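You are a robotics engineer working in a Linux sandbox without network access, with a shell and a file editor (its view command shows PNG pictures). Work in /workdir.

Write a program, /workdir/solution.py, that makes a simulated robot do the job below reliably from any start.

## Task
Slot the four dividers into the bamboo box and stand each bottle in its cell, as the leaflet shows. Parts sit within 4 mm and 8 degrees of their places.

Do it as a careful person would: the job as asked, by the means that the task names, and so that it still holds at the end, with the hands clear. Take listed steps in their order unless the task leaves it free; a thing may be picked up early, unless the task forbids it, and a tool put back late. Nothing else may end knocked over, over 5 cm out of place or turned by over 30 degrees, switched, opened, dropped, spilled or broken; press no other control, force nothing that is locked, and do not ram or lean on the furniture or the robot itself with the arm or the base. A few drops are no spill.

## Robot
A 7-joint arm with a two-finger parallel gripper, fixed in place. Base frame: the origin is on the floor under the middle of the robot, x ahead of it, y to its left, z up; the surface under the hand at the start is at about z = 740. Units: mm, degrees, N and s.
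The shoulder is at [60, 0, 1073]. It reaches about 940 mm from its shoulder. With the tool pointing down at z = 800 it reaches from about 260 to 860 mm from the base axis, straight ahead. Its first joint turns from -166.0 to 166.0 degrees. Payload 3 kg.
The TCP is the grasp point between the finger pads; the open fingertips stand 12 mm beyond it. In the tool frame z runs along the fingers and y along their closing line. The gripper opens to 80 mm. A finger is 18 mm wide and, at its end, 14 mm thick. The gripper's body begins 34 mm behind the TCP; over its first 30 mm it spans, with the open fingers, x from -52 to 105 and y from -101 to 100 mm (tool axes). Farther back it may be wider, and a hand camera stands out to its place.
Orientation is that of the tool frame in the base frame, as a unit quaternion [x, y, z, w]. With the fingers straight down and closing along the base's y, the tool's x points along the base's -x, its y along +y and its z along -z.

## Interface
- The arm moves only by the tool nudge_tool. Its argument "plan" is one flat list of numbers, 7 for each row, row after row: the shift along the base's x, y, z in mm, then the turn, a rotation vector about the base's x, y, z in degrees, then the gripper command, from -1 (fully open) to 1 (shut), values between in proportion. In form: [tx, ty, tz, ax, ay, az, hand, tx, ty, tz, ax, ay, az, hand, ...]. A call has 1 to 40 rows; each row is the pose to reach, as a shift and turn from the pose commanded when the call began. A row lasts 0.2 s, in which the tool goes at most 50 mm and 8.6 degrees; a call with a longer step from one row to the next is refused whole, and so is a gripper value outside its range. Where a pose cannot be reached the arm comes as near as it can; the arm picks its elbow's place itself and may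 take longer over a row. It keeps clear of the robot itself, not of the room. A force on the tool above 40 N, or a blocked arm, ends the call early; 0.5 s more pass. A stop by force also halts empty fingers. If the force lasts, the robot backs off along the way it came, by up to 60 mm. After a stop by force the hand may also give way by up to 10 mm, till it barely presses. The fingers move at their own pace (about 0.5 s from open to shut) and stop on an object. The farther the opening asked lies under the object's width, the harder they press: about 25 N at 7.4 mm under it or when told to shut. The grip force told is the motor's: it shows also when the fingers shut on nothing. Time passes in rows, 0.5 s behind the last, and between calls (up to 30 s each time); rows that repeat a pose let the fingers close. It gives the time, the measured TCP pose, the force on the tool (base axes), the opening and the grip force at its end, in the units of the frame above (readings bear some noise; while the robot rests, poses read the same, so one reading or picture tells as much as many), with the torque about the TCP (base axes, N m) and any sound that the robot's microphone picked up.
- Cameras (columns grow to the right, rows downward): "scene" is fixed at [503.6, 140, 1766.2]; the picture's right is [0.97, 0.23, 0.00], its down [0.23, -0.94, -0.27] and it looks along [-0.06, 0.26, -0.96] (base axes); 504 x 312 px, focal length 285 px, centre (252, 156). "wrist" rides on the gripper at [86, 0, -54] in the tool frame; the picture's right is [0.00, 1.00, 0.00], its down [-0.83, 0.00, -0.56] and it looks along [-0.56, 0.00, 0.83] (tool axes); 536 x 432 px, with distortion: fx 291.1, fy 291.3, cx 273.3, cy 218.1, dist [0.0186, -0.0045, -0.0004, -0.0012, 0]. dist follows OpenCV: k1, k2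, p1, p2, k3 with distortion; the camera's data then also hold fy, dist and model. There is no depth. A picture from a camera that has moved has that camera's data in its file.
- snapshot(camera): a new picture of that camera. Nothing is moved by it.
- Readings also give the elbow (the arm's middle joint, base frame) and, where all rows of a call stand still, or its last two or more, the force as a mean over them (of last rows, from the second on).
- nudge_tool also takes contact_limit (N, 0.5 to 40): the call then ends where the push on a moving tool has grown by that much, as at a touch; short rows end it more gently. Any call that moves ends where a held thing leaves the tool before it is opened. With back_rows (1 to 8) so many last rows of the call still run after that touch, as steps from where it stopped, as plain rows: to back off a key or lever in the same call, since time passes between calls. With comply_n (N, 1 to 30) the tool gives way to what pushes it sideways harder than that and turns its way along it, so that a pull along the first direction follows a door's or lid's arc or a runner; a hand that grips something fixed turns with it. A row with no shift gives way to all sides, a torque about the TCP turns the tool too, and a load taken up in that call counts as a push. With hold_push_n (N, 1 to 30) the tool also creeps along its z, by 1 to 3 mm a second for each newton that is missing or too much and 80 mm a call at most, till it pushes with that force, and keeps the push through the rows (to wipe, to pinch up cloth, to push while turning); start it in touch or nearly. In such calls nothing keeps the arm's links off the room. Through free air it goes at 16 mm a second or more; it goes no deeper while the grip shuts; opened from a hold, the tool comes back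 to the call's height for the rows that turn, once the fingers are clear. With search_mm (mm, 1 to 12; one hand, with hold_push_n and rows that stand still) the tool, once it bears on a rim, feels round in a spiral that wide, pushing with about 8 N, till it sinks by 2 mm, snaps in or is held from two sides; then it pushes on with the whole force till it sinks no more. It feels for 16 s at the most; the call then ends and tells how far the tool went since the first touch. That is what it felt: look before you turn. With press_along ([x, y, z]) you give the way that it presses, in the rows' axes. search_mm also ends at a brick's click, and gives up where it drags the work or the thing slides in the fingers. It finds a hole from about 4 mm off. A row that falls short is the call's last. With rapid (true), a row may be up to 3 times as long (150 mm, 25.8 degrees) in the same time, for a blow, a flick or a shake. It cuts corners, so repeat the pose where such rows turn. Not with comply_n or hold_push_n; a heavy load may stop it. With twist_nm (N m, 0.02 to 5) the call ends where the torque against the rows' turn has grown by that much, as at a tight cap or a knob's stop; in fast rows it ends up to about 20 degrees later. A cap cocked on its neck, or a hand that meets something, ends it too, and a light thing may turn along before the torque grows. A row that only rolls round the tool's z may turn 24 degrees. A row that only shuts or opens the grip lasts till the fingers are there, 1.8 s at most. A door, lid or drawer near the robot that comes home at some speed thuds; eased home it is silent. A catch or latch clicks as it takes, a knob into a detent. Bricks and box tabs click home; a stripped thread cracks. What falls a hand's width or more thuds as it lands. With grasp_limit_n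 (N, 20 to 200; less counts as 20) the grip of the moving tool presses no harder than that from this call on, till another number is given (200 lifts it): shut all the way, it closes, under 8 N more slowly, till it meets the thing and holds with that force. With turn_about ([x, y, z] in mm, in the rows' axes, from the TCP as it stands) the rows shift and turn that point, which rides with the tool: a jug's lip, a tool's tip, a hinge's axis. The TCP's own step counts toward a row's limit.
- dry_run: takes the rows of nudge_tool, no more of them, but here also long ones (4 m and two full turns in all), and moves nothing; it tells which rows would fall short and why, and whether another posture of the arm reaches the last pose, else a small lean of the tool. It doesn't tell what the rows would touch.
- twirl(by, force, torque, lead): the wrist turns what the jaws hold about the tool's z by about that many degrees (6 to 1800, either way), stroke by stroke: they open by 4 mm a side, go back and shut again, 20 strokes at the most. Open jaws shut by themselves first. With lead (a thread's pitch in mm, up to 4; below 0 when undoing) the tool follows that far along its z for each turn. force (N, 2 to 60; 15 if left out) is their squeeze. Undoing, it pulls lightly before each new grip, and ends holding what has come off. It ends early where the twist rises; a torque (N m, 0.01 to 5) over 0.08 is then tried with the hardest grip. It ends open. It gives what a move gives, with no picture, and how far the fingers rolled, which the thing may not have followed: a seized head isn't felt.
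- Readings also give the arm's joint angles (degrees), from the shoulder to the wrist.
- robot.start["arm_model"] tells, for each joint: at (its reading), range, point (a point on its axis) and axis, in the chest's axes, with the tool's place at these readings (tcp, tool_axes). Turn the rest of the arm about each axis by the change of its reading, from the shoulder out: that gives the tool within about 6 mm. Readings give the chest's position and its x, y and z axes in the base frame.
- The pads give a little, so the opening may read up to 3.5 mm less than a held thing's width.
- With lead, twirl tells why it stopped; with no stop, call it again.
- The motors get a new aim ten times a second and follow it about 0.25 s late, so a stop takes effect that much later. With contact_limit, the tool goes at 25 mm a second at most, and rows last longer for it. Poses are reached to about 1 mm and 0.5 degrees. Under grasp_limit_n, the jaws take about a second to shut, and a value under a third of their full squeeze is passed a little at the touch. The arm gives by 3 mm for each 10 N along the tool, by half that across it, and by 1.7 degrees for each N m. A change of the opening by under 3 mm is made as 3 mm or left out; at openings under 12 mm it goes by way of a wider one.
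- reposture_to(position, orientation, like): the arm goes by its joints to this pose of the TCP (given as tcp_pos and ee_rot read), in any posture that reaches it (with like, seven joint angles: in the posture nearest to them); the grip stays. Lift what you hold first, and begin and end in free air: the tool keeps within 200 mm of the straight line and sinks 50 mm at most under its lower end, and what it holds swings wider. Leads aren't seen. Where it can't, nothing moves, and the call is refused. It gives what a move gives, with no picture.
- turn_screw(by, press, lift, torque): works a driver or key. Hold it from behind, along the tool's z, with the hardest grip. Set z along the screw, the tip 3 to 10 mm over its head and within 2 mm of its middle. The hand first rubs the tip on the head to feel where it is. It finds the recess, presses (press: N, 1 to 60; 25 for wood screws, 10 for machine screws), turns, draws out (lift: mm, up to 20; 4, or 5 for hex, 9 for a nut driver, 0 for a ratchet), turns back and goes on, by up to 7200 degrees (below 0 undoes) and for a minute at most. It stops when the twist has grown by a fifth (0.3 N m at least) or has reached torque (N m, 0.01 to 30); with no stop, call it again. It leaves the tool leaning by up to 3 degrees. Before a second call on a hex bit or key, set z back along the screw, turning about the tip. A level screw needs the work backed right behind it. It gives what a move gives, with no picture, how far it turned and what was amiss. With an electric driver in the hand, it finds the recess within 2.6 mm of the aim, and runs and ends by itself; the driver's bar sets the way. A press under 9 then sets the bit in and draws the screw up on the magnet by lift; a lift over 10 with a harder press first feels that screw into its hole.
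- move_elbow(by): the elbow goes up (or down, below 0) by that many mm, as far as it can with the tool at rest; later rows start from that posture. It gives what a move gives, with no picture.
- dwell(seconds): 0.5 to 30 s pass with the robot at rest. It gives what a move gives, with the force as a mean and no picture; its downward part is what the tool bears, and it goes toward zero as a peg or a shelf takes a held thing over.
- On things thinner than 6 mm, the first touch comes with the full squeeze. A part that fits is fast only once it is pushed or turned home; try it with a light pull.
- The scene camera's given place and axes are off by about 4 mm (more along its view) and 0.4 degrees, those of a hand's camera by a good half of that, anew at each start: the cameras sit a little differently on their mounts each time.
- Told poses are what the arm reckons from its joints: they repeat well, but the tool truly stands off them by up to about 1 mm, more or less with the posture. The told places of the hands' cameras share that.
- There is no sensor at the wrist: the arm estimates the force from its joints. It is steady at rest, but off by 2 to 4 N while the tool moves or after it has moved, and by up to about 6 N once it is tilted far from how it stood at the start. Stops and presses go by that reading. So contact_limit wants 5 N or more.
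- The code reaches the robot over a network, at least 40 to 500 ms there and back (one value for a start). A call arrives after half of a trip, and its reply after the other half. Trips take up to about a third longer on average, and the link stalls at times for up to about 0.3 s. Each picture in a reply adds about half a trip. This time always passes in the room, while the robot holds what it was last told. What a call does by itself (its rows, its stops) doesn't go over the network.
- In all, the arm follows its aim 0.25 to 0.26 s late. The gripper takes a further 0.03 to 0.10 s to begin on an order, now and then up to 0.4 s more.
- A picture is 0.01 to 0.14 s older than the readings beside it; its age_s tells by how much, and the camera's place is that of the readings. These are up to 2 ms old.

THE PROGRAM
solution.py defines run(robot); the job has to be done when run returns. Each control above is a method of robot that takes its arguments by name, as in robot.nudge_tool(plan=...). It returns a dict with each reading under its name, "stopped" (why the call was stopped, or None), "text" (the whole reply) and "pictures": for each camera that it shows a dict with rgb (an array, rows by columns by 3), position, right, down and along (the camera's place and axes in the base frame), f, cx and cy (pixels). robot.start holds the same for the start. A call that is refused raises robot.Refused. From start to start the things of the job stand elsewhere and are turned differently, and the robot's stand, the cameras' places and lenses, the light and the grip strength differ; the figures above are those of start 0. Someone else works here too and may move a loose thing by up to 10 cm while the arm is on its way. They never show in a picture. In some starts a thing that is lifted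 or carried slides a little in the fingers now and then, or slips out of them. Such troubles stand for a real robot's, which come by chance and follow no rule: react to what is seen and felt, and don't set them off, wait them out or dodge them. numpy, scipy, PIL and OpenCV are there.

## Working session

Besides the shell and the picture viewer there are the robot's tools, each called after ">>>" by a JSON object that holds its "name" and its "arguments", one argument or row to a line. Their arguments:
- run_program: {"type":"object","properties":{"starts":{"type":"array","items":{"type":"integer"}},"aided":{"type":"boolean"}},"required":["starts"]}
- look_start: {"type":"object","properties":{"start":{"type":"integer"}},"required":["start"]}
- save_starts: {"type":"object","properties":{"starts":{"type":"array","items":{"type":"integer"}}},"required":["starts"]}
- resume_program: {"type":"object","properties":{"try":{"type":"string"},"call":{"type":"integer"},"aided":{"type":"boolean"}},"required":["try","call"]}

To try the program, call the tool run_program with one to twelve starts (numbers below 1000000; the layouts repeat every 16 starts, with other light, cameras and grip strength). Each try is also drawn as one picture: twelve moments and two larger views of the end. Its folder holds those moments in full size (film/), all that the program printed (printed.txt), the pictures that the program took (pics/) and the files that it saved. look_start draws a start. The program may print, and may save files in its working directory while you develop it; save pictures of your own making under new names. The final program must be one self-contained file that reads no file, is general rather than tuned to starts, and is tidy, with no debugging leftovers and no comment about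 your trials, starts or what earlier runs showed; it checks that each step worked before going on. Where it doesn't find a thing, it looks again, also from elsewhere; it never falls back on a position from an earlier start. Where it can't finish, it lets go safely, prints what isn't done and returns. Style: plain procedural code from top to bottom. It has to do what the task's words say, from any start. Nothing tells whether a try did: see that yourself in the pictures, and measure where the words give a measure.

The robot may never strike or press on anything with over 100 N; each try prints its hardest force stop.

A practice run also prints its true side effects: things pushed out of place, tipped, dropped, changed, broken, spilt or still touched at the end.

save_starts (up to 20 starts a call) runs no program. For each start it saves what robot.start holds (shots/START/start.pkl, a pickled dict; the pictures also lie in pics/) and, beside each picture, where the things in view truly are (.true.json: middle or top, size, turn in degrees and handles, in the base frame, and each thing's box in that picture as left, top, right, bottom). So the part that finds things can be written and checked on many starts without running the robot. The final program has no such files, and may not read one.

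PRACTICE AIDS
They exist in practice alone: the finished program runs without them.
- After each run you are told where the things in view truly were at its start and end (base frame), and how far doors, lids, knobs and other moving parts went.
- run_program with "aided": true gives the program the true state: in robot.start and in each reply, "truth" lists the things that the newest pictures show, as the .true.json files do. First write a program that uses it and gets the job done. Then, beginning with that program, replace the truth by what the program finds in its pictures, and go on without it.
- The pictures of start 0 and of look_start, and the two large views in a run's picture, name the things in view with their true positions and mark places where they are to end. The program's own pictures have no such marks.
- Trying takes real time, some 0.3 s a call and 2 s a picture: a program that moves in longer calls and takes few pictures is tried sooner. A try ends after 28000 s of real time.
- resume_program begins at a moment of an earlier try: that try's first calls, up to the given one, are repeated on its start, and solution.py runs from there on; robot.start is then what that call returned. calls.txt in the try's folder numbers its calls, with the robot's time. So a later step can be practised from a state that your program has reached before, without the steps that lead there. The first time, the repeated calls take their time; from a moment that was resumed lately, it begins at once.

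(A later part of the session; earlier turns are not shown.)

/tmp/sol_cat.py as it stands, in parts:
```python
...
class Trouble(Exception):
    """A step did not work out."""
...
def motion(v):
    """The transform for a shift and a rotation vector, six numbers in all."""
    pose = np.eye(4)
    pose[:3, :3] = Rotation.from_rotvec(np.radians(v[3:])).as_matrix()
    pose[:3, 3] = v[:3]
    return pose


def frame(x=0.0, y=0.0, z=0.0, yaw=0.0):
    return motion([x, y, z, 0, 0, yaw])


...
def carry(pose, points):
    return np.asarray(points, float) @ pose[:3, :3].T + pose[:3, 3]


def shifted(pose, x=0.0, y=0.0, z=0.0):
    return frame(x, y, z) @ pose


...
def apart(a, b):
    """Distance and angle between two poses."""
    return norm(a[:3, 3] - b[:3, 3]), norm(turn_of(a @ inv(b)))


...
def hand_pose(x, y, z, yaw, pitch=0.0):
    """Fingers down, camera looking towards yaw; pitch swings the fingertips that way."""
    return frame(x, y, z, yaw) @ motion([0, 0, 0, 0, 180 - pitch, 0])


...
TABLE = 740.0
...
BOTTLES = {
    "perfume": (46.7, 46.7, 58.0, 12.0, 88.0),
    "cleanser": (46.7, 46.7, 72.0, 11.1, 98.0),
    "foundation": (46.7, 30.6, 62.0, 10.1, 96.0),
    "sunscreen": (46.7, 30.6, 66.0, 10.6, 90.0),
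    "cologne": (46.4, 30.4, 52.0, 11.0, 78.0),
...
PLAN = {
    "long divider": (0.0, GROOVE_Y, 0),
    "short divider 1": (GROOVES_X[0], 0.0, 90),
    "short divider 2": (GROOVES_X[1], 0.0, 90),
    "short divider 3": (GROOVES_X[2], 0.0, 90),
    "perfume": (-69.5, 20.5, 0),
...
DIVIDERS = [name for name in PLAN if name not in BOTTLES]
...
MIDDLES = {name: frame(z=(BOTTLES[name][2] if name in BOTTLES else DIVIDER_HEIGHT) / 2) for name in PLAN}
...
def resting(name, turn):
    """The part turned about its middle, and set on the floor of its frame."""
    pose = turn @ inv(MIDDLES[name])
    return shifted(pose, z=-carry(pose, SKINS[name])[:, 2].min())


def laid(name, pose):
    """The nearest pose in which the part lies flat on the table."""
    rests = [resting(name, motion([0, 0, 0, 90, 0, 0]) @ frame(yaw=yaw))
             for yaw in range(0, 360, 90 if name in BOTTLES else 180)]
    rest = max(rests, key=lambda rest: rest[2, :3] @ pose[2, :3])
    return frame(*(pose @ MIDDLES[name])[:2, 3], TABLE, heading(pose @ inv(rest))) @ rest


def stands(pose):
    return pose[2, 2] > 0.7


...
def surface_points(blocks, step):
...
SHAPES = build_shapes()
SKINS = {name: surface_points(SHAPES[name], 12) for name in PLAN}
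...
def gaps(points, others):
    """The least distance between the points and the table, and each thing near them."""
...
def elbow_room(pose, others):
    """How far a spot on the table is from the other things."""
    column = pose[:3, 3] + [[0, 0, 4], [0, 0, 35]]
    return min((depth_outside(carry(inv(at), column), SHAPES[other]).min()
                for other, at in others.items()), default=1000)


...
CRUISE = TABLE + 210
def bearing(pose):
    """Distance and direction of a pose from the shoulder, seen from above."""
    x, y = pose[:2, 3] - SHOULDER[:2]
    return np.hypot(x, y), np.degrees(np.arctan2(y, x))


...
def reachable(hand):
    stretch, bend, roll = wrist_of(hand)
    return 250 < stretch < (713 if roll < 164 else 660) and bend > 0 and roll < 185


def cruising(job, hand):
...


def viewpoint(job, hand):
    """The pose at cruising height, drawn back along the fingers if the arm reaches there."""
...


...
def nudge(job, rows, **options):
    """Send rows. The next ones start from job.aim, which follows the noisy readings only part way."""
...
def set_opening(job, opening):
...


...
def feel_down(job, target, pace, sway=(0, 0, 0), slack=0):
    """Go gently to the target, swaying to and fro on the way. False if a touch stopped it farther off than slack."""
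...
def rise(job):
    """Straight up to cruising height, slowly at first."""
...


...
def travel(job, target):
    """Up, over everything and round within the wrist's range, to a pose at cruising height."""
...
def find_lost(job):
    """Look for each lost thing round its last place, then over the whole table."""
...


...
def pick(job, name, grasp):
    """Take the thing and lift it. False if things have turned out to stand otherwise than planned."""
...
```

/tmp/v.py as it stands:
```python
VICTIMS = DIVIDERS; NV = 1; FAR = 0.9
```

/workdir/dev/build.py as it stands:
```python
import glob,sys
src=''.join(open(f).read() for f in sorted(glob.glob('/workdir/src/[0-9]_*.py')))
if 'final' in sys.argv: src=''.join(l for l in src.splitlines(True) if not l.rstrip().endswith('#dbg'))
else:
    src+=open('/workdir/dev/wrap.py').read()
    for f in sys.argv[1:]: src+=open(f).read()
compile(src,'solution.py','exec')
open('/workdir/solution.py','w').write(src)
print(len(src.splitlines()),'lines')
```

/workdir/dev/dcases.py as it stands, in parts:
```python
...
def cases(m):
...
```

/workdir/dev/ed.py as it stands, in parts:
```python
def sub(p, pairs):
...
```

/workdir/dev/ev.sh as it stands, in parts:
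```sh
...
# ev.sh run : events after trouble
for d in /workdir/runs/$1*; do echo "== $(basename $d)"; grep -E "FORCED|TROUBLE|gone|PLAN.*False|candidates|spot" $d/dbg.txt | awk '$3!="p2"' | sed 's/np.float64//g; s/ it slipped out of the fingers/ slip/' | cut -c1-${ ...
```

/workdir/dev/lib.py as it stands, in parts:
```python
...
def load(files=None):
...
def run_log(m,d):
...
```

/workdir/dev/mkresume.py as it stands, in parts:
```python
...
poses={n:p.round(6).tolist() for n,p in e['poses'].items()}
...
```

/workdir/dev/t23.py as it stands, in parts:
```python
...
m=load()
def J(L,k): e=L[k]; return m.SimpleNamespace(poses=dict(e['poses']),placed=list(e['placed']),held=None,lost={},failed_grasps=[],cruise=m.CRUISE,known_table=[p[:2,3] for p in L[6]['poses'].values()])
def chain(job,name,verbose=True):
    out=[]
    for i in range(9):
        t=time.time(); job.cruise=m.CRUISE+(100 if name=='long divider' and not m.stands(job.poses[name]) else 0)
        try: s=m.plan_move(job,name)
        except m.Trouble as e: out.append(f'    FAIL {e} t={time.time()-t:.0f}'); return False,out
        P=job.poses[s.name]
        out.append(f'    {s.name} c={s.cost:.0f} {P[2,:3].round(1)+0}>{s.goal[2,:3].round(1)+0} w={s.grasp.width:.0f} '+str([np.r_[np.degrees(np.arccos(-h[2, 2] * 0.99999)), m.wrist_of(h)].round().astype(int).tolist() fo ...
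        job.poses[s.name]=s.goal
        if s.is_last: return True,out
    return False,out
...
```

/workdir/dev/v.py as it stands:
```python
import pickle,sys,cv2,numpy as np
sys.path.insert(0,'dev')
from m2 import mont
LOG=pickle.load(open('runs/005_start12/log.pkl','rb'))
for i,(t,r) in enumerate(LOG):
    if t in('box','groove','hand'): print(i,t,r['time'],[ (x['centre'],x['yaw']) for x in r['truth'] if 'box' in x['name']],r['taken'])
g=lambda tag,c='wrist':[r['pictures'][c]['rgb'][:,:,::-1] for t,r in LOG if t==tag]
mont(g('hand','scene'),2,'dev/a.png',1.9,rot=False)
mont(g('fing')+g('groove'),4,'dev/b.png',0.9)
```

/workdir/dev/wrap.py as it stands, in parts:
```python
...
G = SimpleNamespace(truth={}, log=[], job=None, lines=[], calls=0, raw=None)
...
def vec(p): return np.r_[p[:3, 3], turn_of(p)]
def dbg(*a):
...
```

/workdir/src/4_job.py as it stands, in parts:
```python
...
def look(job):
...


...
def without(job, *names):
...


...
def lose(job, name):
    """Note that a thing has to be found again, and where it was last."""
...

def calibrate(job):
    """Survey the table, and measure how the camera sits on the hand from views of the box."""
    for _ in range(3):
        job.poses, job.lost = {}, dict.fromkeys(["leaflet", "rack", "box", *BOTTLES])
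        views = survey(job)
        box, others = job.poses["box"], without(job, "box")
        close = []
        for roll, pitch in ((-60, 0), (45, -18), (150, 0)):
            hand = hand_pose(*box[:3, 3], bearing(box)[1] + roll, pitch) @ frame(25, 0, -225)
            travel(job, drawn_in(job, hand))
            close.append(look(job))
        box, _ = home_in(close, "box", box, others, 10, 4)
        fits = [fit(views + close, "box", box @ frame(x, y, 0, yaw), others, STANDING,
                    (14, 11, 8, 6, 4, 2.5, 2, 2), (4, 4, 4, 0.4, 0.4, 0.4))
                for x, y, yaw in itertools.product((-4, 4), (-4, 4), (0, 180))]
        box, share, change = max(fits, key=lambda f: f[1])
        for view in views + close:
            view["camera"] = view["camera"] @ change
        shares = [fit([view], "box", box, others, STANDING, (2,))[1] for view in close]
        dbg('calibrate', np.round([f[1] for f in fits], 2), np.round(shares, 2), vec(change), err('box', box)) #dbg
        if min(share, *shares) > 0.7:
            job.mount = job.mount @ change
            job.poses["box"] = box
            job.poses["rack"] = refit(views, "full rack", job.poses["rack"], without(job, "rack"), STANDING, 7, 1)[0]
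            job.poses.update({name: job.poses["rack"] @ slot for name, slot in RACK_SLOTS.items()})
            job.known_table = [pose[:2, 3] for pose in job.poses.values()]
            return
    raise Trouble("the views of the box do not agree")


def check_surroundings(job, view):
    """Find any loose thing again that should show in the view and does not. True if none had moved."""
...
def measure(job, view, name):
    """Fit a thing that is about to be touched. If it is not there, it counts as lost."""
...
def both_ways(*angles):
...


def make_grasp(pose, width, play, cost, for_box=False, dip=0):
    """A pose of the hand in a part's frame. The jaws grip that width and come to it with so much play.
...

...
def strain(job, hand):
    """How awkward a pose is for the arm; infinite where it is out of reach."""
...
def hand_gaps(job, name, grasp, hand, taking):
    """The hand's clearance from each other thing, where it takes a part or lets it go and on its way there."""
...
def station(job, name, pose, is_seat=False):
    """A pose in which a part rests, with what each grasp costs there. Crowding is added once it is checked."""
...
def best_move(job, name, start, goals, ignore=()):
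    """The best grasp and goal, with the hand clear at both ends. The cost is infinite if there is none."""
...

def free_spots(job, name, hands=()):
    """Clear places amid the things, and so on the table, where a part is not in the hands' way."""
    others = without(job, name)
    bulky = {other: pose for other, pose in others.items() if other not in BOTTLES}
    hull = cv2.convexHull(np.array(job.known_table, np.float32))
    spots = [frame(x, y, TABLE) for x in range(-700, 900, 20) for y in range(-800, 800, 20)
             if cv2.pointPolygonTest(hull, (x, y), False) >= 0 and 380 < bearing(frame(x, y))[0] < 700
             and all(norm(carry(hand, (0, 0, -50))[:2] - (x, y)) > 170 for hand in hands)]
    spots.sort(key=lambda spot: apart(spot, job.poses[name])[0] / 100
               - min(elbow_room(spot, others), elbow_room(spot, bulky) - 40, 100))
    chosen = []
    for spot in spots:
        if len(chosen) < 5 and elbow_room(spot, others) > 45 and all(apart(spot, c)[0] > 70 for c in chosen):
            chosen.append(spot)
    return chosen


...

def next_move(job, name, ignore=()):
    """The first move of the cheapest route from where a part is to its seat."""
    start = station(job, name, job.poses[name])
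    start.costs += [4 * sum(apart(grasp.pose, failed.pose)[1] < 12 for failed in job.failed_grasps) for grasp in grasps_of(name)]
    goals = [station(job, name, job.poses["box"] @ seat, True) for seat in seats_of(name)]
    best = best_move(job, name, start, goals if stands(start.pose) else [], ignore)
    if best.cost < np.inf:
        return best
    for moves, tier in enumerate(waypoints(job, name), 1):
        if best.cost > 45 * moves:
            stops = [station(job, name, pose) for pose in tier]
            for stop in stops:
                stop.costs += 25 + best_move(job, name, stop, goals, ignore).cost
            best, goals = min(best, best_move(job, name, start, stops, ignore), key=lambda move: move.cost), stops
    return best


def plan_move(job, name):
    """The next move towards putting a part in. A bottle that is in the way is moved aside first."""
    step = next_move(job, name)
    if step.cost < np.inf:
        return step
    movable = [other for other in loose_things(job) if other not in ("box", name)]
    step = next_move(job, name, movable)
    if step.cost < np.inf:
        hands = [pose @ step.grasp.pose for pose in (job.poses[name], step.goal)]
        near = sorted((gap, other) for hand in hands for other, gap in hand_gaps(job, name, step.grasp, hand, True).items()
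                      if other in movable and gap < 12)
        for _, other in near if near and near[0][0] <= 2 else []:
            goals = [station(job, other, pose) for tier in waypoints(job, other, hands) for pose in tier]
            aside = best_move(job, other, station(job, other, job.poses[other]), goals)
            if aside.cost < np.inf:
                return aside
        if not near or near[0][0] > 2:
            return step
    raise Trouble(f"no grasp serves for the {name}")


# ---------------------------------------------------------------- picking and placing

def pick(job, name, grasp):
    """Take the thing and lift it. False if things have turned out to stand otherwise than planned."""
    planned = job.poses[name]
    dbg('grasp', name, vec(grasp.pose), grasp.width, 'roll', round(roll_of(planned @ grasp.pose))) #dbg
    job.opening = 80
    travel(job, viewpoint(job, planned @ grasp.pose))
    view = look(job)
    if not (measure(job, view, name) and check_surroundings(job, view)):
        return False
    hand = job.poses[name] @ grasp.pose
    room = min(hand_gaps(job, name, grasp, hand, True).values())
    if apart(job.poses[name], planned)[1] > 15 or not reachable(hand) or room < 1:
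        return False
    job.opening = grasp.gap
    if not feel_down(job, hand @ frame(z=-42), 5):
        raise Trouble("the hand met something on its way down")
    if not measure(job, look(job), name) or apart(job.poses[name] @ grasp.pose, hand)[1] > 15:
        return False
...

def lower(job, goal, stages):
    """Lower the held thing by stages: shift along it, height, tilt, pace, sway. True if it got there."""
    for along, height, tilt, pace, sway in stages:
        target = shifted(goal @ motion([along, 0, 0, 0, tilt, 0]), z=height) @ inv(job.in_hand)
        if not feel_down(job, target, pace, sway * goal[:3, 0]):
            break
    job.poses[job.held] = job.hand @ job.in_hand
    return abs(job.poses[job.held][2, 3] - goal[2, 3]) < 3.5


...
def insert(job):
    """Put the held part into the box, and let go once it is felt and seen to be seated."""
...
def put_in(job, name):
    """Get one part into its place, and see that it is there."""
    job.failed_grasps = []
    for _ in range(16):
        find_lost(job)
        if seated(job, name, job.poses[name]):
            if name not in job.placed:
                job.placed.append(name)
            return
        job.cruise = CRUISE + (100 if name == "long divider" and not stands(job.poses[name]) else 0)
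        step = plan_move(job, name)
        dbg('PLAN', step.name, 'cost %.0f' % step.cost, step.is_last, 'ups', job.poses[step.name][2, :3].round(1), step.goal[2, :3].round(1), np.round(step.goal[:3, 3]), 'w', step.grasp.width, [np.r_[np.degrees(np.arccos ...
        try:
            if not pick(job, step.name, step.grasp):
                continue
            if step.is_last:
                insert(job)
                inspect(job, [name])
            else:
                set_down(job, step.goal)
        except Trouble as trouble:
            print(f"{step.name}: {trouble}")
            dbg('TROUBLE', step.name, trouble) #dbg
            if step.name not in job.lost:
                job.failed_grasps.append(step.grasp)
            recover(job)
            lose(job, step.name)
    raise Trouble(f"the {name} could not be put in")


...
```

View /workdir/dev/a.png

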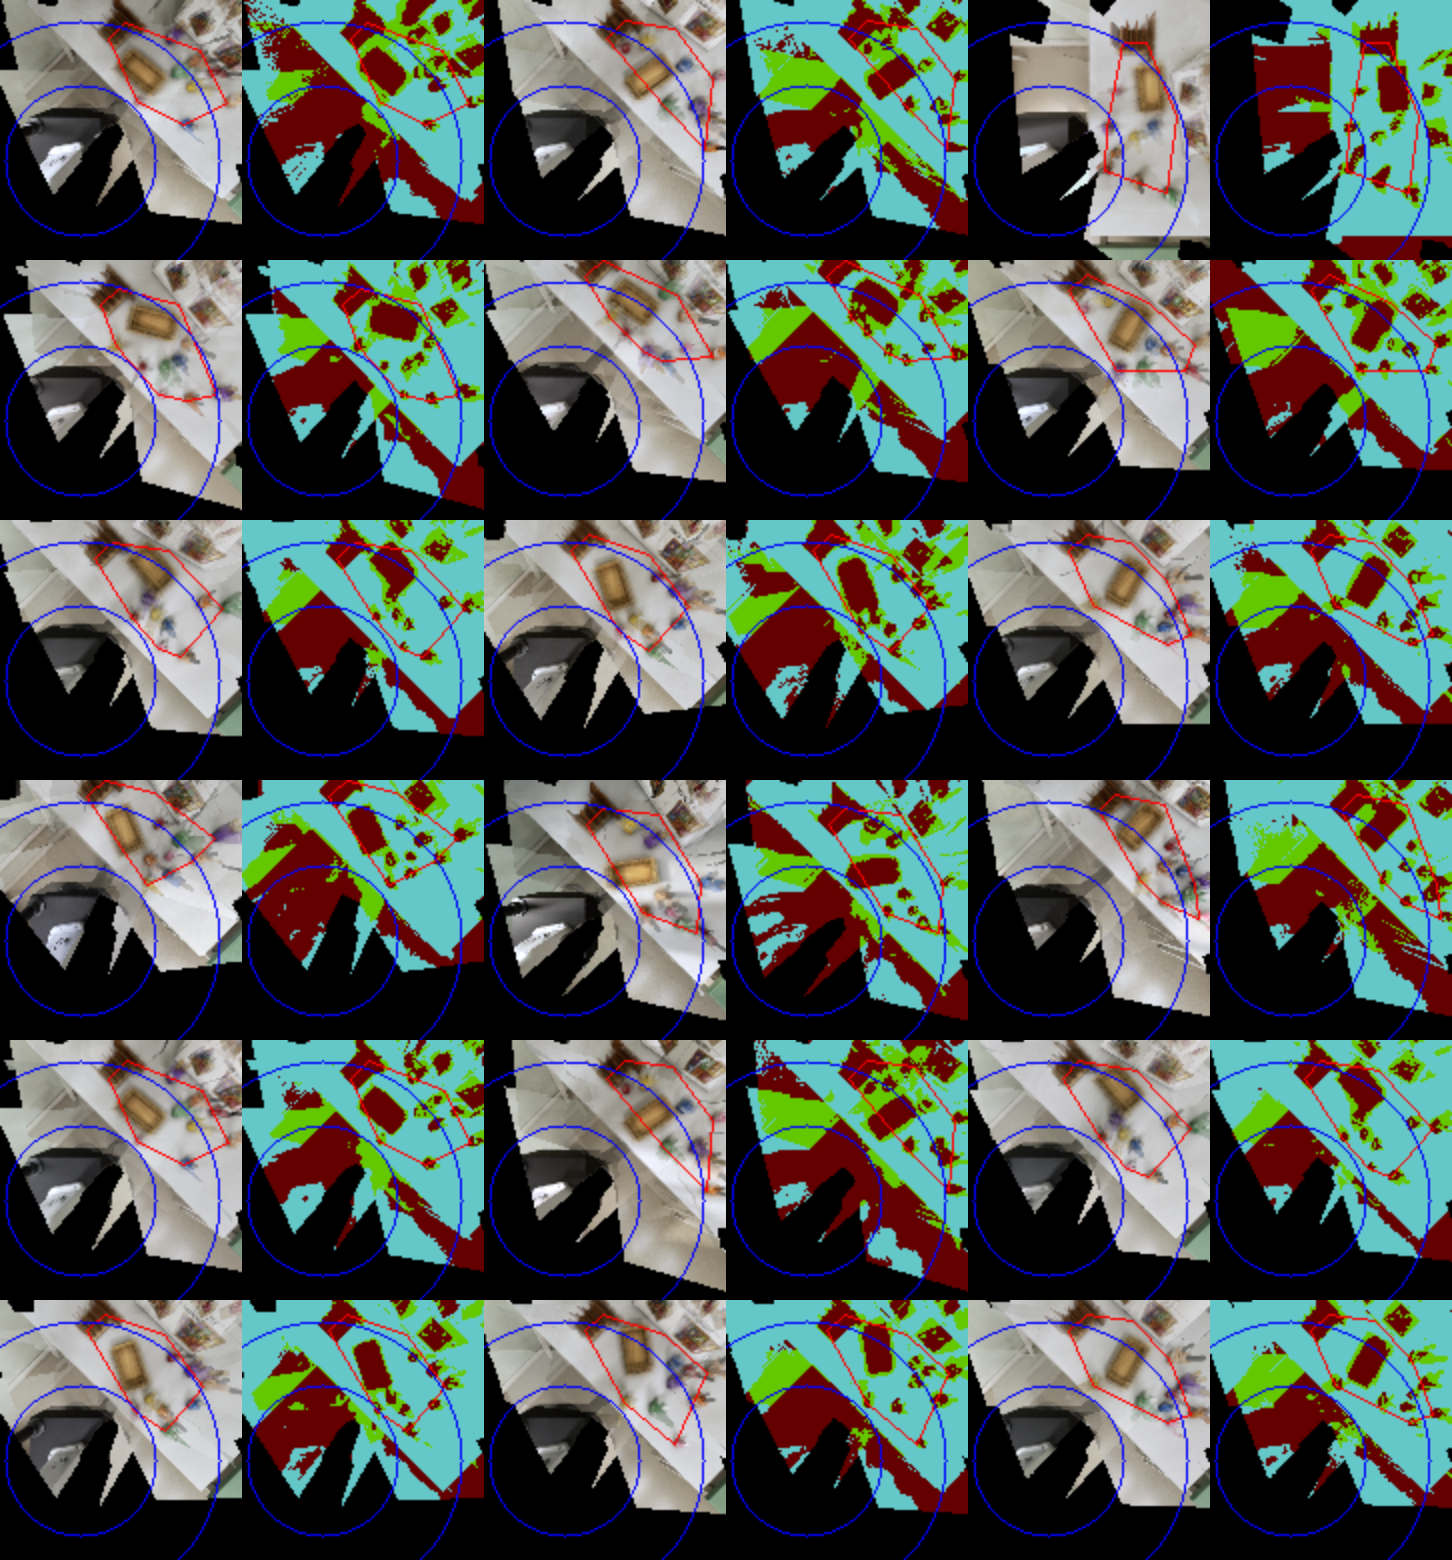

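```bash
cd /workdir/dev; export OMP_NUM_THREADS=1; cat ed.py; cat > /tmp/e1.py <<'EOF'
import sys; sys.path.insert(0,'/workdir/dev')
from ed import sub
sub('4_job.py',[
("""            job.known_table = [pose[:2, 3] for pose in job.poses.values()]
""","""            job.known_table = footprint(job.poses)
"""),
("""def calibrate(job):
""",'''def footprint(poses):
    """The outline round all things, within which the table is sure to be."""
    corners = [carry(pose, surface_points(SHAPES[name][:1], 1000)) for name, pose in poses.items() if name != "leaflet"]
    return cv2.convexHull(np.vstack([*corners, poses["leaflet"][:3, 3]])[:, :2].astype(np.float32))


def calibrate(job):
'''),
(("def free_spots(job, name, hands=()):","def next_move("),'''def room_round(job, name, pose):
    """How far a part at that pose is from the other things, up to 20 mm; below zero if it reaches past the known table."""
    points = carry(pose, SKINS[name])
    room = [gap for other, gap in gaps(points, without(job, name)).items() if other != "table"]
    return min(20, *room, 20 + cv2.pointPolygonTest(job.known_table, points.mean(0)[:2], True) * 4)


def free_spots(job, name, hands=()):
    """Clear places amid the things, where a part is not in the hands' way."""
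    others = without(job, name)
    bulky = {other: pose for other, pose in others.items() if other not in BOTTLES}
    spots = [frame(x, y, TABLE) for x in range(-700, 900, 20) for y in range(-800, 800, 20)
             if cv2.pointPolygonTest(job.known_table, (x, y), False) >= 0 and 380 < bearing(frame(x, y))[0] < 700
             and all(norm(carry(hand, (0, 0, -50))[:2] - (x, y)) > 170 for hand in hands)]
    spots.sort(key=lambda spot: apart(spot, job.poses[name])[0] / 100 + abs(bearing(spot)[0] - 520) / 10
               - min(elbow_room(spot, others), elbow_room(spot, bulky) - 20, 100))
    chosen = []
    for spot in spots:
        if len(chosen) < 6 and all(apart(spot, c)[0] > 70 for c in chosen):
            chosen.append(spot)
    return chosen


def waypoints(job, name, hands=()):
    """Where a part can be set down on the table, in tiers, each one more move from the box:
    upright, then a divider on end, then lying."""
    spots = [spot @ frame(yaw=yaw) for spot in free_spots(job, name, hands) for yaw in range(0, 360, 45)]
    flat = laid(name, job.poses[name])
    tiers = [[frame()]]
    if name in DIVIDERS and not stands(job.poses[name]):
        tiers.append([resting(name, motion([0, 0, 0, 0, turn, 0])) for turn in (90, -90)])
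    if not stands(job.poses[name]):
        tiers.append([inv(frame(*(flat @ MIDDLES[name])[:2, 3], TABLE)) @ flat])
    return [[spot @ rest for spot in spots for rest in tier if room_round(job, name, spot @ rest) > 15] for tier in tiers]


'''),
(("def plan_move(job, name):","# ---------------------------------------------------------------- picking"),'''def plan_move(job, name):
    """The next move towards putting a part in, if there is one. A part that is in the way is moved aside first."""
    step = next_move(job, name)
    if step.cost < np.inf:
        return step
    movable = [other for other in PLAN if other not in (name, *job.placed)]
    step = next_move(job, name, movable)
    if step.cost < np.inf:
        hands = [pose @ step.grasp.pose for pose in (job.poses[name], step.goal)]
        near = sorted((gap, other) for hand in hands for other, gap in hand_gaps(job, name, step.grasp, hand, True).items()
                      if other in movable and gap < 12)
        if not near or near[0][0] > 2:
            return step
        for _, other in near:
            goals = [station(job, other, pose) for tier in waypoints(job, other, hands) for pose in tier]
            aside = best_move(job, other, station(job, other, job.poses[other]), goals)
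            if aside.cost < np.inf:
                return aside
    return None


def plan_drag(job, name):
    """For a lying part that cannot be gripped: how to press on it with shut fingers, and the shift to where it can."""
    pose, flat = job.poses[name], laid(name, job.poses[name])
    flat = shifted(flat, z=max(carry(pose, SKINS[name])[:, 2].min() - TABLE, 0))
    top = [*(pose @ MIDDLES[name])[:2, 3], carry(flat, SKINS[name])[:, 2].max() + 12]
    hands = [hand_pose(*top, yaw, pitch) for yaw in range(0, 360, 15) for pitch in (0, *both_ways(15, 28))]
    hands = sorted((hand for hand in hands if strain(job, hand) < np.inf), key=lambda hand: strain(job, hand))
    press, tightest = make_grasp(None, 0, 0, 0), min(room_round(job, name, pose), 0) - 1.5
    for distance, angle in itertools.product(() if stands(pose) else (30, 55, 80, 120), range(0, 360, 15)):
        way = np.outer((0, 0.1, 0.25, 0.5, 0.75, 1), carry(frame(yaw=angle), (distance, 0, 0)))
        stop = station(job, name, shifted(flat, *way[-1]))
        if (min(room_round(job, name, shifted(pose, *shift)) for shift in way) > tightest
                and room_round(job, name, stop.pose) > 8 and best_move(job, name, stop, [stop]).cost < 16):
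            for hand in hands:
                if all(reachable(shifted(hand, *shift)) and min(hand_gaps(job, name, press, shifted(hand, *shift), True).values()) > 2
                       for shift in way[[0, 3, 5]]):
                    return hand, way[-1]
    raise Trouble(f"no grasp serves for the {name}")


'''),
("""def lower(job, goal, stages):
""",'''def drag(job, name):
    """Slide a lying part out of a tight spot, pressing on it with the fingertips."""
    hand, shift = plan_drag(job, name)
    dbg('DRAG', name, np.round(hand[:3, 3]), np.round(shift)) #dbg
    job.opening = 80
    travel(job, viewpoint(job, hand))
    view = look(job)
    if not (measure(job, view, name) and check_surroundings(job, view)):
        return
    lose(job, name)
    set_opening(job, 0)
    if feel_down(job, hand @ frame(z=-30), 5) and not feel_down(job, shifted(hand, z=-4), 1.5):
        count = int(norm(shift) / 4)
        nudge(job, np.outer(np.arange(1, count + 1) / count, [*shift, 0, 0, 0]), hold_push_n=8, press_along=[0, 0, -1])
    rise(job)


def lower(job, goal, stages):
'''),
("""        step = plan_move(job, name)
        dbg(""","""        step = plan_move(job, name)
        if step is None:
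            drag(job, name)
            continue
        dbg("""),
])
EOF
python3 /tmp/e1.py
sed -i "s#known_table=\[p\[:2,3\] for p in L\[6\]\['poses'\].values()\]#known_table=m.footprint(L[7]['poses'])#" t23.py
python3 - <<'EOF'
s=open('/workdir/dev/t23.py').read()
s=s.replace("""        try: s=m.plan_move(job,name)
""","""        try:
            s=m.plan_move(job,name)
            if s is None:
                h,sh=m.plan_drag(job,name); out.append(f'    drag {sh.round()} lean {np.degrees(np.arccos(-h[2,2]*.9999)):.0f} t={time.time()-t:.0f}'); job.poses[name]=m.shifted(m.laid(name,job.poses[name]),*sh); continue
""")
open('/workdir/dev/t23.py','w').write(s)
EOF
cat > t37.py <<'EOF'
from dcases import *
from multiprocessing import Pool
import t23
m=t23.m; C=cases(m); R=pickle.load(open('djobs.pkl','rb'))
def one(i):
    name,d=R[i]; job=m.SimpleNamespace(**d); job.known_table=m.footprint(run_log(m,C[i][0])[7]['poses'])
    p=job.poses[name]; ok,out=t23.chain(job,name)
    return f'{i} {name} up {p[2,:3].round(2)} ok={ok}\n'+'\n'.join(out)
if __name__=='__main__':
    with Pool(2) as P:
        for r in P.imap(one,[int(a) for a in sys.argv[1:]] or list(R),1): print(r,flush=True)
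EOF
timeout 570 python3 t37.py
```

```text
def sub(p, pairs):
    p='/workdir/src/'+p; s=open(p).read()
    for a,b in pairs:
        if isinstance(a,tuple):
            i=s.index(a[0]); j=s.index(a[1],i) if a[1] else len(s); s=s[:i]+b+s[j:]
        else:
            assert s.count(a)>=1,(p,a); s=s.replace(a,b)
    open(p,'w').write(s)
6 short divider 1 up [ 0.02 -0.02 -1.  ] ok=True
    short divider 1 c=123 [ 0.  0. -1.]>[-1.  0.  0.] w=5 [[28, 639, 13, 175], [63, 663, 41, 95]] t=6
    short divider 1 c=55 [-1.  0.  0.]>[0. 0. 1.] w=5 [[54, 564, 18, 61], [36, 631, 49, 93]] t=1
    short divider 1 c=1 [0. 0. 1.]>[0. 0. 1.] w=5 [[0, 562, 34, 116], [0, 614, 42, 46]] t=0
7 short divider 2 up [ 0. -1.  0.] ok=False
    FAIL no grasp serves for the short divider 2 t=23
8 long divider up [0. 1. 0.] ok=True
    long divider c=164 [0. 1. 0.]>[0. 1. 0.] w=46 [[12, 527, 41, 57], [12, 363, 20, 24]] t=7
    long divider c=117 [0. 1. 0.]>[1. 0. 0.] w=46 [[32, 559, 59, 30], [58, 624, 49, 97]] t=4
    long divider c=54 [1. 0. 0.]>[0. 0. 1.] w=5 [[54, 694, 57, 24], [36, 664, 58, 96]] t=1
    long divider c=0 [0. 0. 1.]>[0. 0. 1.] w=5 [[0, 538, 32, 114], [0, 509, 29, 32]] t=0
10 short divider 2 up [-0.3  -0.95 -0.09] ok=True
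    short divider 2 c=101 [-0.3 -0.9 -0.1]>[-1.  0.  0.] w=46 [[28, 700, 78, 12], [45, 518, 48, 105]] t=7
    short divider 2 c=52 [-1.  0.  0.]>[0. 0. 1.] w=5 [[60, 649, 70, 33], [30, 604, 25, 64]] t=2
    short divider 2 c=1 [0. 0. 1.]>[0. 0. 1.] w=5 [[0, 612, 41, 22], [0, 572, 36, 117]] t=0
17 short divider 1 up [ 0. -1.  0.] ok=True
    short divider 1 c=117 [ 0. -1.  0.]>[1. 0. 0.] w=46 [[39, 663, 53, 20], [51, 684, 68, 118]] t=8
    short divider 1 c=56 [1. 0. 0.]>[0. 0. 1.] w=5 [[36, 499, 15, 78], [54, 697, 45, 29]] t=2
    short divider 1 c=1 [0. 0. 1.]>[0. 0. 1.] w=5 [[0, 603, 40, 31], [0, 462, 24, 54]] t=0
19 long divider up [0.   0.87 0.49] ok=False
    FAIL no grasp serves for the long divider t=22
20 short divider 2 up [ 0.09  0.99 -0.04] ok=True
    short divider 2 c=112 [0.1 1.  0. ]>[1. 0. 0.] w=46 [[27, 694, 75, 17], [58, 639, 65, 116]] t=6
    short divider 2 c=53 [1. 0. 0.]>[0. 0. 1.] w=5 [[60, 617, 56, 20], [30, 549, 57, 115]] t=2
    short divider 2 c=1 [0. 0. 1.]>[0. 0. 1.] w=5 [[0, 454, 22, 81], [0, 454, 23, 88]] t=0
21 short divider 2 up [-0.02  0.99 -0.14] ok=True
    short divider 2 c=116 [ 0.   1.  -0.1]>[1. 0. 0.] w=46 [[41, 628, 14, 161], [51, 615, 75, 122]] t=7
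    short divider 2 c=53 [1. 0. 0.]>[0. 0. 1.] w=5 [[60, 577, 48, 19], [30, 580, 48, 98]] t=2
    short divider 2 c=1 [0. 0. 1.]>[0. 0. 1.] w=5 [[0, 504, 28, 68], [0, 542, 33, 85]] t=0
23 long divider up [-0.01 -0.98  0.19] ok=False
    FAIL no grasp serves for the long divider t=16
24 short divider 1 up [-0.    0.01  1.  ] ok=False
    FAIL no grasp serves for the short divider 1 t=3
```

```bash
cd /workdir/dev; export OMP_NUM_THREADS=1; cat > t38.py <<'EOF'
from t37 import *
import itertools,collections
for i in (7,19,23):
    name,d=R[i]; job=m.SimpleNamespace(**d); job.known_table=m.footprint(run_log(m,C[i][0])[7]['poses'])
    pose=job.poses[name]; flat=m.laid(name,pose); print(i,name,'room',m.room_round(job,name,pose),m.gaps(m.carry(pose,m.SKINS[name]),m.without(job,name)),'bearing',m.bearing(pose))
    tight=min(m.room_round(job,name,pose),0)-1.5
    for dist in (30,55,80,120):
        o=[]
        for a in range(0,360,15):
            way=np.outer((0,.1,.25,.5,.75,1),m.carry(m.frame(yaw=a),(dist,0,0)))
            if min(m.room_round(job,name,m.shifted(pose,*s)) for s in way)>tight:
                st=m.station(job,name,m.shifted(flat,*way[-1])); o.append((a,round(m.room_round(job,name,st.pose)),round(float(m.best_move(job,name,st,[st]).cost),1)))
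        print('  ',dist,o)
    top=[*(pose@m.MIDDLES[name])[:2,3],757]; press=m.make_grasp(None,0,0,0); o=[]
    for y in range(0,360,30):
        h=m.hand_pose(*top,y); r=m.hand_gaps(job,name,press,h,True); w=min(r,key=r.get); o.append((y,m.reachable(h),w[:5],round(r[w])))
    print('  ',o)
i=24;name,d=R[i]; job=m.SimpleNamespace(**d); job.known_table=m.footprint(run_log(m,C[i][0])[7]['poses'])
mov=[o for o in m.PLAN if o not in (name,*job.placed)]; s=m.next_move(job,name,mov); print(s.cost)
hands=[p@s.grasp.pose for p in (job.poses[name],s.goal)]; print([m.hand_gaps(job,name,s.grasp,h,True) for h in hands]); print([len(t) for t in m.waypoints(job,'short divider 2',hands)])
st=m.station(job,'short divider 2',job.poses['short divider 2']); print(m.best_move(job,'short divider 2',st,[st]).cost, m.vec(m.inv(job.poses['rack'])@job.poses[name]) if hasattr(m,'vec') else vec(m,m.inv(job.poses['rack'])@job.poses[name]))
EOF
timeout 570 python3 t38.py 2>&1 | sed 's/np.float64//g; s/np.True_/T/g; s/np.False_/F/g'
```

```text
7 short divider 2 room 0.6674409841285402 {'table': (0.0), 'rack': (0.6674409841285402), 'box': (4.9544476921569895), 'long divider': (11.831444609223334)} bearing ((750.1150908936361), (72.91456848673594))
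   30 [(45, 0, 14.3), (225, 1, inf), (240, 2, inf)]
   55 [(225, 1, inf), (240, 0, inf)]
   80 [(225, 0, inf), (240, 5, inf)]
   120 [(225, 0, 14.3), (240, 11, inf)]
   [(0, T, 'long ', -1), (30, T, 'long ', -1), (60, T, 'table', 5), (90, T, 'short', -1), (120, T, 'long ', 3), (150, T, 'table', 5), (180, T, 'long ', -1), (210, T, 'long ', -1), (240, T, 'table', 5), (270, T, 'short', -1), (300, F, 'table', 5), (330, T, 'table', 5)]
19 long divider room 1.9214280529110002 {'table': (-0.8935663615642397), 'rack': (1.9214280529110002)} bearing ((781.9545886856481), (77.87893139215807))
   30 [(150, -3, 20.1), (315, -3, 14.1), (330, -3, 21.7), (345, -3, 20.2)]
   55 [(315, -3, 22.3), (330, -3, inf), (345, -1, inf)]
   80 [(345, -1, inf)]
   120 []
   [(0, T, 'rack', -3), (30, T, 'rack', -3), (60, T, 'rack', -3), (90, T, 'rack', -3), (120, T, 'rack', -3), (150, T, 'rack', -3), (180, T, 'rack', -3), (210, T, 'rack', -3), (240, T, 'rack', -3), (270, T, 'rack', -3), (300, F, 'rack', -3), (330, T, 'rack', -3)]
23 long divider room 0.9558116438168847 {'table': (-1.3937217870080758), 'rack': (0.9558116438168847), 'box': (9.07819899866584), 'short divider 1': (10.953112803882702), 'short divider 2': (7.140960033807655), 'short divider 3': (5.3372198450213375)} bearing ((674.3498349524233), (64.40511430535739))
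   30 [(30, 1, inf), (45, -3, inf), (60, -3, inf), (210, -3, inf), (225, -3, inf), (240, 2, inf), (255, -1, inf)]
   55 [(30, 2, 20.5), (45, -3, 20.5), (210, -3, 32.9), (225, -3, inf), (240, 9, inf)]
   80 [(45, -3, 20.5), (225, 0, 20.5), (240, 12, inf)]
   120 [(225, 4, 14.5), (240, 15, 23.5)]
   [(0, T, 'short', 3), (30, T, 'short', 3), (60, T, 'short', -2), (90, T, 'short', -2), (120, T, 'short', 0), (150, T, 'short', 0), (180, T, 'short', 0), (210, T, 'table', 5), (240, T, 'short', -2), (270, T, 'short', -2), (300, T, 'short', 0), (330, T, 'short', 3)]
1.3702538935507145
[{'table': (35.17417000981152), 'rack': (15.265553537074336), 'short divider 2': (-2.382437097543061), 'short divider 3': (17.46707546789346)}, {'table': (34.97568936236223), 'box': (12.5), 'long divider': (4.6097722286464435)}]
[20]
inf [18.42 -7.83  8.44  0.69  0.16  0.08]
```

```bash
cd /workdir/dev; export OMP_NUM_THREADS=1; cat > /tmp/e2.py <<'EOF'
import sys; sys.path.insert(0,'/workdir/dev')
from ed import sub
sub('4_job.py',[
(("def footprint(poses):","def calibrate(job):"),'''def footprint(poses):
    """The outline round the feet of all things, within which the table is sure to be."""
    corners = np.vstack([carry(pose, surface_points(SHAPES[name][:1], 1000)) for name, pose in poses.items()])
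    return cv2.convexHull(corners[np.abs(corners[:, 2] - TABLE) < 10, :2].astype(np.float32))


'''),
(("def room_round(job, name, pose):","def free_spots("),'''def room_round(job, name, pose):
    """How far a part at that pose is from the other things, up to 20 mm."""
    room = gaps(carry(pose, SKINS[name]), without(job, name))
    return min({**room, "table": 20}.values())


def on_table(job, pose, slack=0):
    return cv2.pointPolygonTest(job.known_table, pose[:2, 3], True) >= -slack


'''),
(("    spots = [frame(x, y, TABLE) for x in range(-700","    spots.sort("),'''    spots = [frame(x, y, TABLE) for x in range(-700, 900, 20) for y in range(-800, 800, 20)]
    spots = [spot for spot in spots if on_table(job, spot) and 380 < bearing(spot)[0] < 700
             and all(norm(carry(hand, (0, 0, -50))[:2] - spot[:2, 3]) > 170 for hand in hands)]
'''),
(("def plan_drag(job, name):","# ---------------------------------------------------------------- picking"),'''def plan_drag(job, name):
    """For a lying part that cannot be gripped: how to press on it with shut fingers, and the shift to more room."""
    pose, flat = job.poses[name], laid(name, job.poses[name])
    half = (flat @ MIDDLES[name])[2, 3] - TABLE
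    flat = shifted(flat, z=max(carry(pose, SKINS[name])[:, 2].min() - TABLE, 0))
    drags = []
    for distance, angle in itertools.product(() if stands(pose) else (30, 55, 80, 120), range(0, 360, 15)):
        way = np.outer((0, 0.1, 0.25, 0.5, 0.75, 1), carry(frame(yaw=angle), (distance, 0, 0)))
        rooms = [room_round(job, name, shifted(pose, *shift)) for shift in way]
        if min(rooms) > min(rooms[0], 0) - 1.5 and rooms[-1] > 5 and on_table(job, shifted(pose, *way[-1]), 15):
            stop = station(job, name, shifted(flat, *way[-1]))
            drags.append((min(best_move(job, name, stop, [stop]).cost, 40) - rooms[-1] + distance / 20, way[-1]))
    presses = [(along, hand_pose(0, 0, half + 12, yaw, pitch)) for along in (0, *both_ways(0.4 * SKINS[name][:, 0].max()))
               for yaw in range(0, 360, 15) for pitch in (0, *both_ways(15, 28))]
    for _, shift in sorted(drags, key=lambda drag: drag[0]):
        ways = [[shifted(press, *carry(at @ MIDDLES[name], (along, 0, 0))) for at in (pose, shifted(flat, *shift))]
                for along, press in presses]
        for first, last in sorted(ways, key=lambda way: sum(strain(job, hand) for hand in way)):
            if all(reachable(hand) and min(hand_gaps(job, name, make_grasp(hand, 0, 0, 0), hand, True).values()) > 2
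                   for hand in (first, (first + last) / 2, last)):
                return first, shift
    raise Trouble(f"no grasp serves for the {name}")


'''),
])
EOF
python3 /tmp/e2.py; timeout 570 python3 t37.py 7 19 23 8 | cut -c1-150
```

```text
7 short divider 2 up [ 0. -1.  0.] ok=True
    drag [ -60. -104.    0.] lean 1 t=23
    sunscreen c=0 [0. 0. 1.]>[0. 0. 1.] w=21 [[0, 485, 31, 0], [0, 567, 39, 5]] t=20
    short divider 2 c=121 [ 0. -1.  0.]>[1. 0. 0.] w=46 [[24, 609, 16, 47], [66, 688, 57, 28]] t=6
    short divider 2 c=55 [1. 0. 0.]>[0. 0. 1.] w=5 [[45, 560, 52, 104], [45, 615, 52, 17]] t=1
    short divider 2 c=1 [0. 0. 1.]>[0. 0. 1.] w=5 [[0, 499, 27, 20], [0, 585, 38, 129]] t=0
19 long divider up [0.   0.87 0.49] ok=True
    drag [29. -8.  0.] lean 1 t=24
    long divider c=156 [0. 1. 0.]>[0. 1. 0.] w=46 [[12, 703, 50, 26], [12, 518, 31, 86]] t=11
    long divider c=111 [0. 1. 0.]>[1. 0. 0.] w=46 [[39, 682, 62, 98], [51, 694, 57, 105]] t=5
    long divider c=51 [1. 0. 0.]>[0. 0. 1.] w=5 [[60, 691, 50, 9], [30, 666, 76, 120]] t=1
    long divider c=0 [0. 0. 1.]>[0. 0. 1.] w=5 [[0, 508, 28, 69], [0, 576, 37, 31]] t=0
23 long divider up [-0.01 -0.98  0.19] ok=True
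    drag [ -60. -104.    0.] lean 1 t=14
    long divider c=125 [ 0. -1.  0.]>[-1.  0.  0.] w=46 [[24, 500, 5, 102], [66, 688, 47, 106]] t=4
    long divider c=54 [-1.  0.  0.]>[0. 0. 1.] w=5 [[54, 637, 57, 13], [36, 551, 26, 87]] t=1
    long divider c=0 [0. 0. 1.]>[0. 0. 1.] w=5 [[0, 535, 31, 32], [0, 555, 34, 34]] t=0
8 long divider up [0. 1. 0.] ok=True
    long divider c=164 [0. 1. 0.]>[0. 1. 0.] w=46 [[12, 527, 41, 57], [12, 363, 20, 24]] t=8
    long divider c=117 [0. 1. 0.]>[1. 0. 0.] w=46 [[32, 559, 59, 30], [58, 624, 49, 97]] t=4
    long divider c=54 [1. 0. 0.]>[0. 0. 1.] w=5 [[54, 694, 57, 24], [36, 664, 58, 96]] t=1
    long divider c=0 [0. 0. 1.]>[0. 0. 1.] w=5 [[0, 538, 32, 114], [0, 509, 29, 32]] t=0
```

```bash
cd /workdir/dev; cat wrap.py; cat mkresume.py; cat pm.py
```

```text
# ======== development wrapper
import pickle, time, copy
np.set_printoptions(precision=2, suppress=True, linewidth=220)
G = SimpleNamespace(truth={}, log=[], job=None, lines=[], calls=0, raw=None)
_NAMES = ['box','long divider','short divider 1','short divider 2','short divider 3','perfume','cleanser','foundation','sunscreen','cologne','hair oil','red polish','pink polish']
def vec(p): return np.r_[p[:3, 3], turn_of(p)]
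def dbg(*a):
    t = G.job.reading['time'] if G.job else 0
    G.lines.append(' '.join(str(x) for x in ('%.0f c%d p%d' % (t, G.calls, len(G.log) - 1), *a)))
def note_truth(th):
    if not th: return
    G.raw = th
    for t in th:
        cands = [n for n in _NAMES if n.split()[0] in t['name'] or (n.endswith('polish') and 'polish' in t['name'])]
        if not cands: continue
        if len(cands) > 1:
            if all(c in G.truth for c in cands):
                c = np.array(t['centre'])
                def d(n):
                    r = norm(np.array(G.truth[n]['centre']) - c)
                    if G.job and G.job.held == n: r = min(r, norm((G.job.hand @ G.job.in_hand)[:3, 3] + [0, 0, 30] - c))
                    return r
                cands = [min(cands, key=d)]
            else: cands = [c for c in cands if c not in G.truth]
        G.truth[cands[0]] = t
def err(name, pose):
    t = G.truth.get(name)
    if t is None or pose is None: return ''
    h = BOTTLES[name][4] / 2 if name in BOTTLES else 19 if name == 'box' else 23
    d = frame(yaw=-t['yaw'])[:3, :3] @ (carry(pose, (0, 0, h)) - t['centre'])
    y = wrap(heading(pose) - t['yaw'])
    if name in BOTTLES: y = (y + 90) % 180 - 90
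    return 'TRUE d=%s yaw=%.1f tilt=%s/%.1f' % (np.round(d, 1), y, t['tilt'], np.degrees(np.arccos(min(pose[2, 2], 1))))
class Proxy:
    def __init__(s, r): s.r = r; s.start = r.start; s.Refused = r.Refused
    def __getattr__(s, k):
        f = getattr(s.r, k)
        def g(**kw):
            G.calls += 1
            out = f(**kw)
            if k == 'snapshot':
                note_truth(out.get('truth')); G.pic = out['pictures'][kw['camera']]
            elif out.get('stopped') or 'thud' in out.get('text', '') or 'sound' in out.get('text', '').lower(): dbg('TEXT', out.get('tcp_pos'), out.get('force'), str(out.get('stopped'))[:50], [l for l in out['text'].splitlines() if 'thud' in l or 'sound' in l.lower() or 'heard' in l])
            return out
        return g
_look, _take, _run = look, take_reading, run
def take_reading(job, reading):
    G.job = job; _take(job, reading)
def look(job):
    v = _look(job)
    pic = dict(G.pic); pic['rgb'] = cv2.imencode('.png', pic['rgb'])[1]
    G.log.append(dict(pic=pic, camera=v['camera'], hand=v['hand'], opening=v['opening'], poses=dict(job.poses), held=job.held, placed=list(job.placed), truth=dict(G.truth), calls=G.calls))
    return v
def run(robot):
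    t0 = time.process_time()
    note_truth(robot.start.get('truth'))
    try: _run(Proxy(robot))
    except Exception:
        import traceback; print(traceback.format_exc()[-1500:])
    open('dbg.txt', 'w').write('\n'.join(G.lines) + '\n')
    pickle.dump(G.log, open('log.pkl', 'wb'))
    print('cpu %.0f, time %.0f, calls %d, pictures %d' % (time.process_time() - t0, G.job.reading['time'], G.calls, len(G.log)))
# mkresume.py run pic [lost names...]  -> /tmp/resume_tail.py
from lib import *
m=load(); L=run_log(m,sys.argv[1]); k=int(sys.argv[2]); e=L[k]
poses={n:p.round(6).tolist() for n,p in e['poses'].items()}
lost={}
for n in NAMES:
    if n not in poses or n==e['held']:
        for j in range(k,-1,-1):
            if n in L[j]['poses']: lost[n]=L[j]['poses'][n].round(6).tolist(); break
        poses.pop(n,None)
for a in sys.argv[3:]:
    n,x,y=a.split(','); lost[n]=m.frame(float(x),float(y),740).tolist(); poses.pop(n,None)
print('call',e['calls'],'lost',{n:np.round(np.array(p)[:3,3]) for n,p in lost.items()},'placed',len(e['placed']))
open('/tmp/resume_tail.py','w').write(f'''
def calibrate(job):
    job.poses = {{n: np.array(p) for n, p in {poses!r}.items()}}
    job.lost = {{n: np.array(p) for n, p in {lost!r}.items()}}
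    job.placed = {e['placed']!r}
    job.mount = np.array({(np.linalg.inv(e['hand'])@e['camera']).tolist()!r})
    job.known_table = [np.array(p) for p in {[p[:2,3].tolist() for p in L[6]['poses'].values()]!r}]
    G.truth = {e['truth']!r}
_run2 = run
def run(robot):
    s = dict(robot.dwell(seconds=0.5))
    s['pictures'] = {{c: robot.snapshot(camera=c)['pictures'][c] for c in ('wrist', 'scene')}}
    class R:
        start = s; Refused = robot.Refused
        def __getattr__(self, k): return getattr(robot, k)
    _run2(R())
''')
# pm.py run idx... : montage of run pictures
import sys,glob,cv2,numpy as np
ims=[]
for a in sys.argv[1:]:
    r,ks=a.split(':')
    fs=sorted(glob.glob(f'/workdir/runs/{r}/pics/*wrist.png'))
    for k in ks.split(','):
        im=cv2.imread(fs[int(k)]); cv2.putText(im,r[-7:]+' '+fs[int(k)].split('/')[-1][:3],(5,20),0,0.6,(0,0,255),2); ims.append(im)
while len(ims)%3: ims.append(np.zeros_like(ims[0]))
cv2.imwrite('/workdir/dev/a.png',np.vstack([np.hstack(ims[i:i+3]) for i in range(0,len(ims),3)]))
```

```bash
cd /workdir/dev; sed -i "s#job.known_table = \[np.array(p) for p in {\[p\[:2,3\].tolist() for p in L\[6\]\['poses'\].values()\]!r}\]#job.known_table = np.array({m.footprint(L[min(7,len(L)-1)]['poses']).tolist()!r}, np.float32)#" mkresume.py; grep -c footprint mkresume.py
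cat > flat_tail.py <<'EOF'

_put_in = put_in
def put_in(job, name):
    if name not in DIVIDERS[:NFLAT]: raise Trouble('test over')
    rng = getattr(G, 'rng', None) or np.random.default_rng(int(job.robot.start['pictures']['wrist']['rgb'].sum())); G.rng = rng
    job.failed_grasps = []; job.cruise = CRUISE
    while True:
        step = plan_move(job, name)
        if pick(job, name, step.grasp): break
        find_lost(job)
    job.poses[name] = job.hand @ job.in_hand
    tight = rng.random() < TIGHT
    for _ in range(20000):
        s = frame(*(job.poses['box'][:2, 3] + rng.uniform(-260, 260, 2)), TABLE, rng.uniform(0, 360))
        side = rng.choice([-1, 1])
        flat = s @ motion([0, 0, 2.5, 90 * side, 0, 0]); goal = s @ motion([0, 0, 2, 16 * side, 0, 0])
        room = room_round(job, name, flat); hand = goal @ inv(job.in_hand)
        if on_table(job, flat @ MIDDLES[name]) and (2 < room < 10 if tight else room > 15) and room_round(job, name, goal) > 5 and strain(job, hand) < 10 and min(hand_gaps(job, name, job.grasp, hand, True).values()) > 3: break
    else: raise Trouble('no test spot')
    dbg('FORCED FLAT', name, 'tight' if tight else 'free', np.round(flat[:3, 3]))
    travel(job, cruising(job, hand)); feel_down(job, hand, 5)
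    job.held = None; job.poses[name] = goal; set_opening(job, 50); rise(job); lose(job, name)
    _put_in(job, name)
EOF
cd ..; echo "NFLAT = 2; TIGHT = 0.3" > /tmp/v.py; python3 dev/build.py dev/flat_tail.py /tmp/v.py
```

```text
1
1600 lines
```

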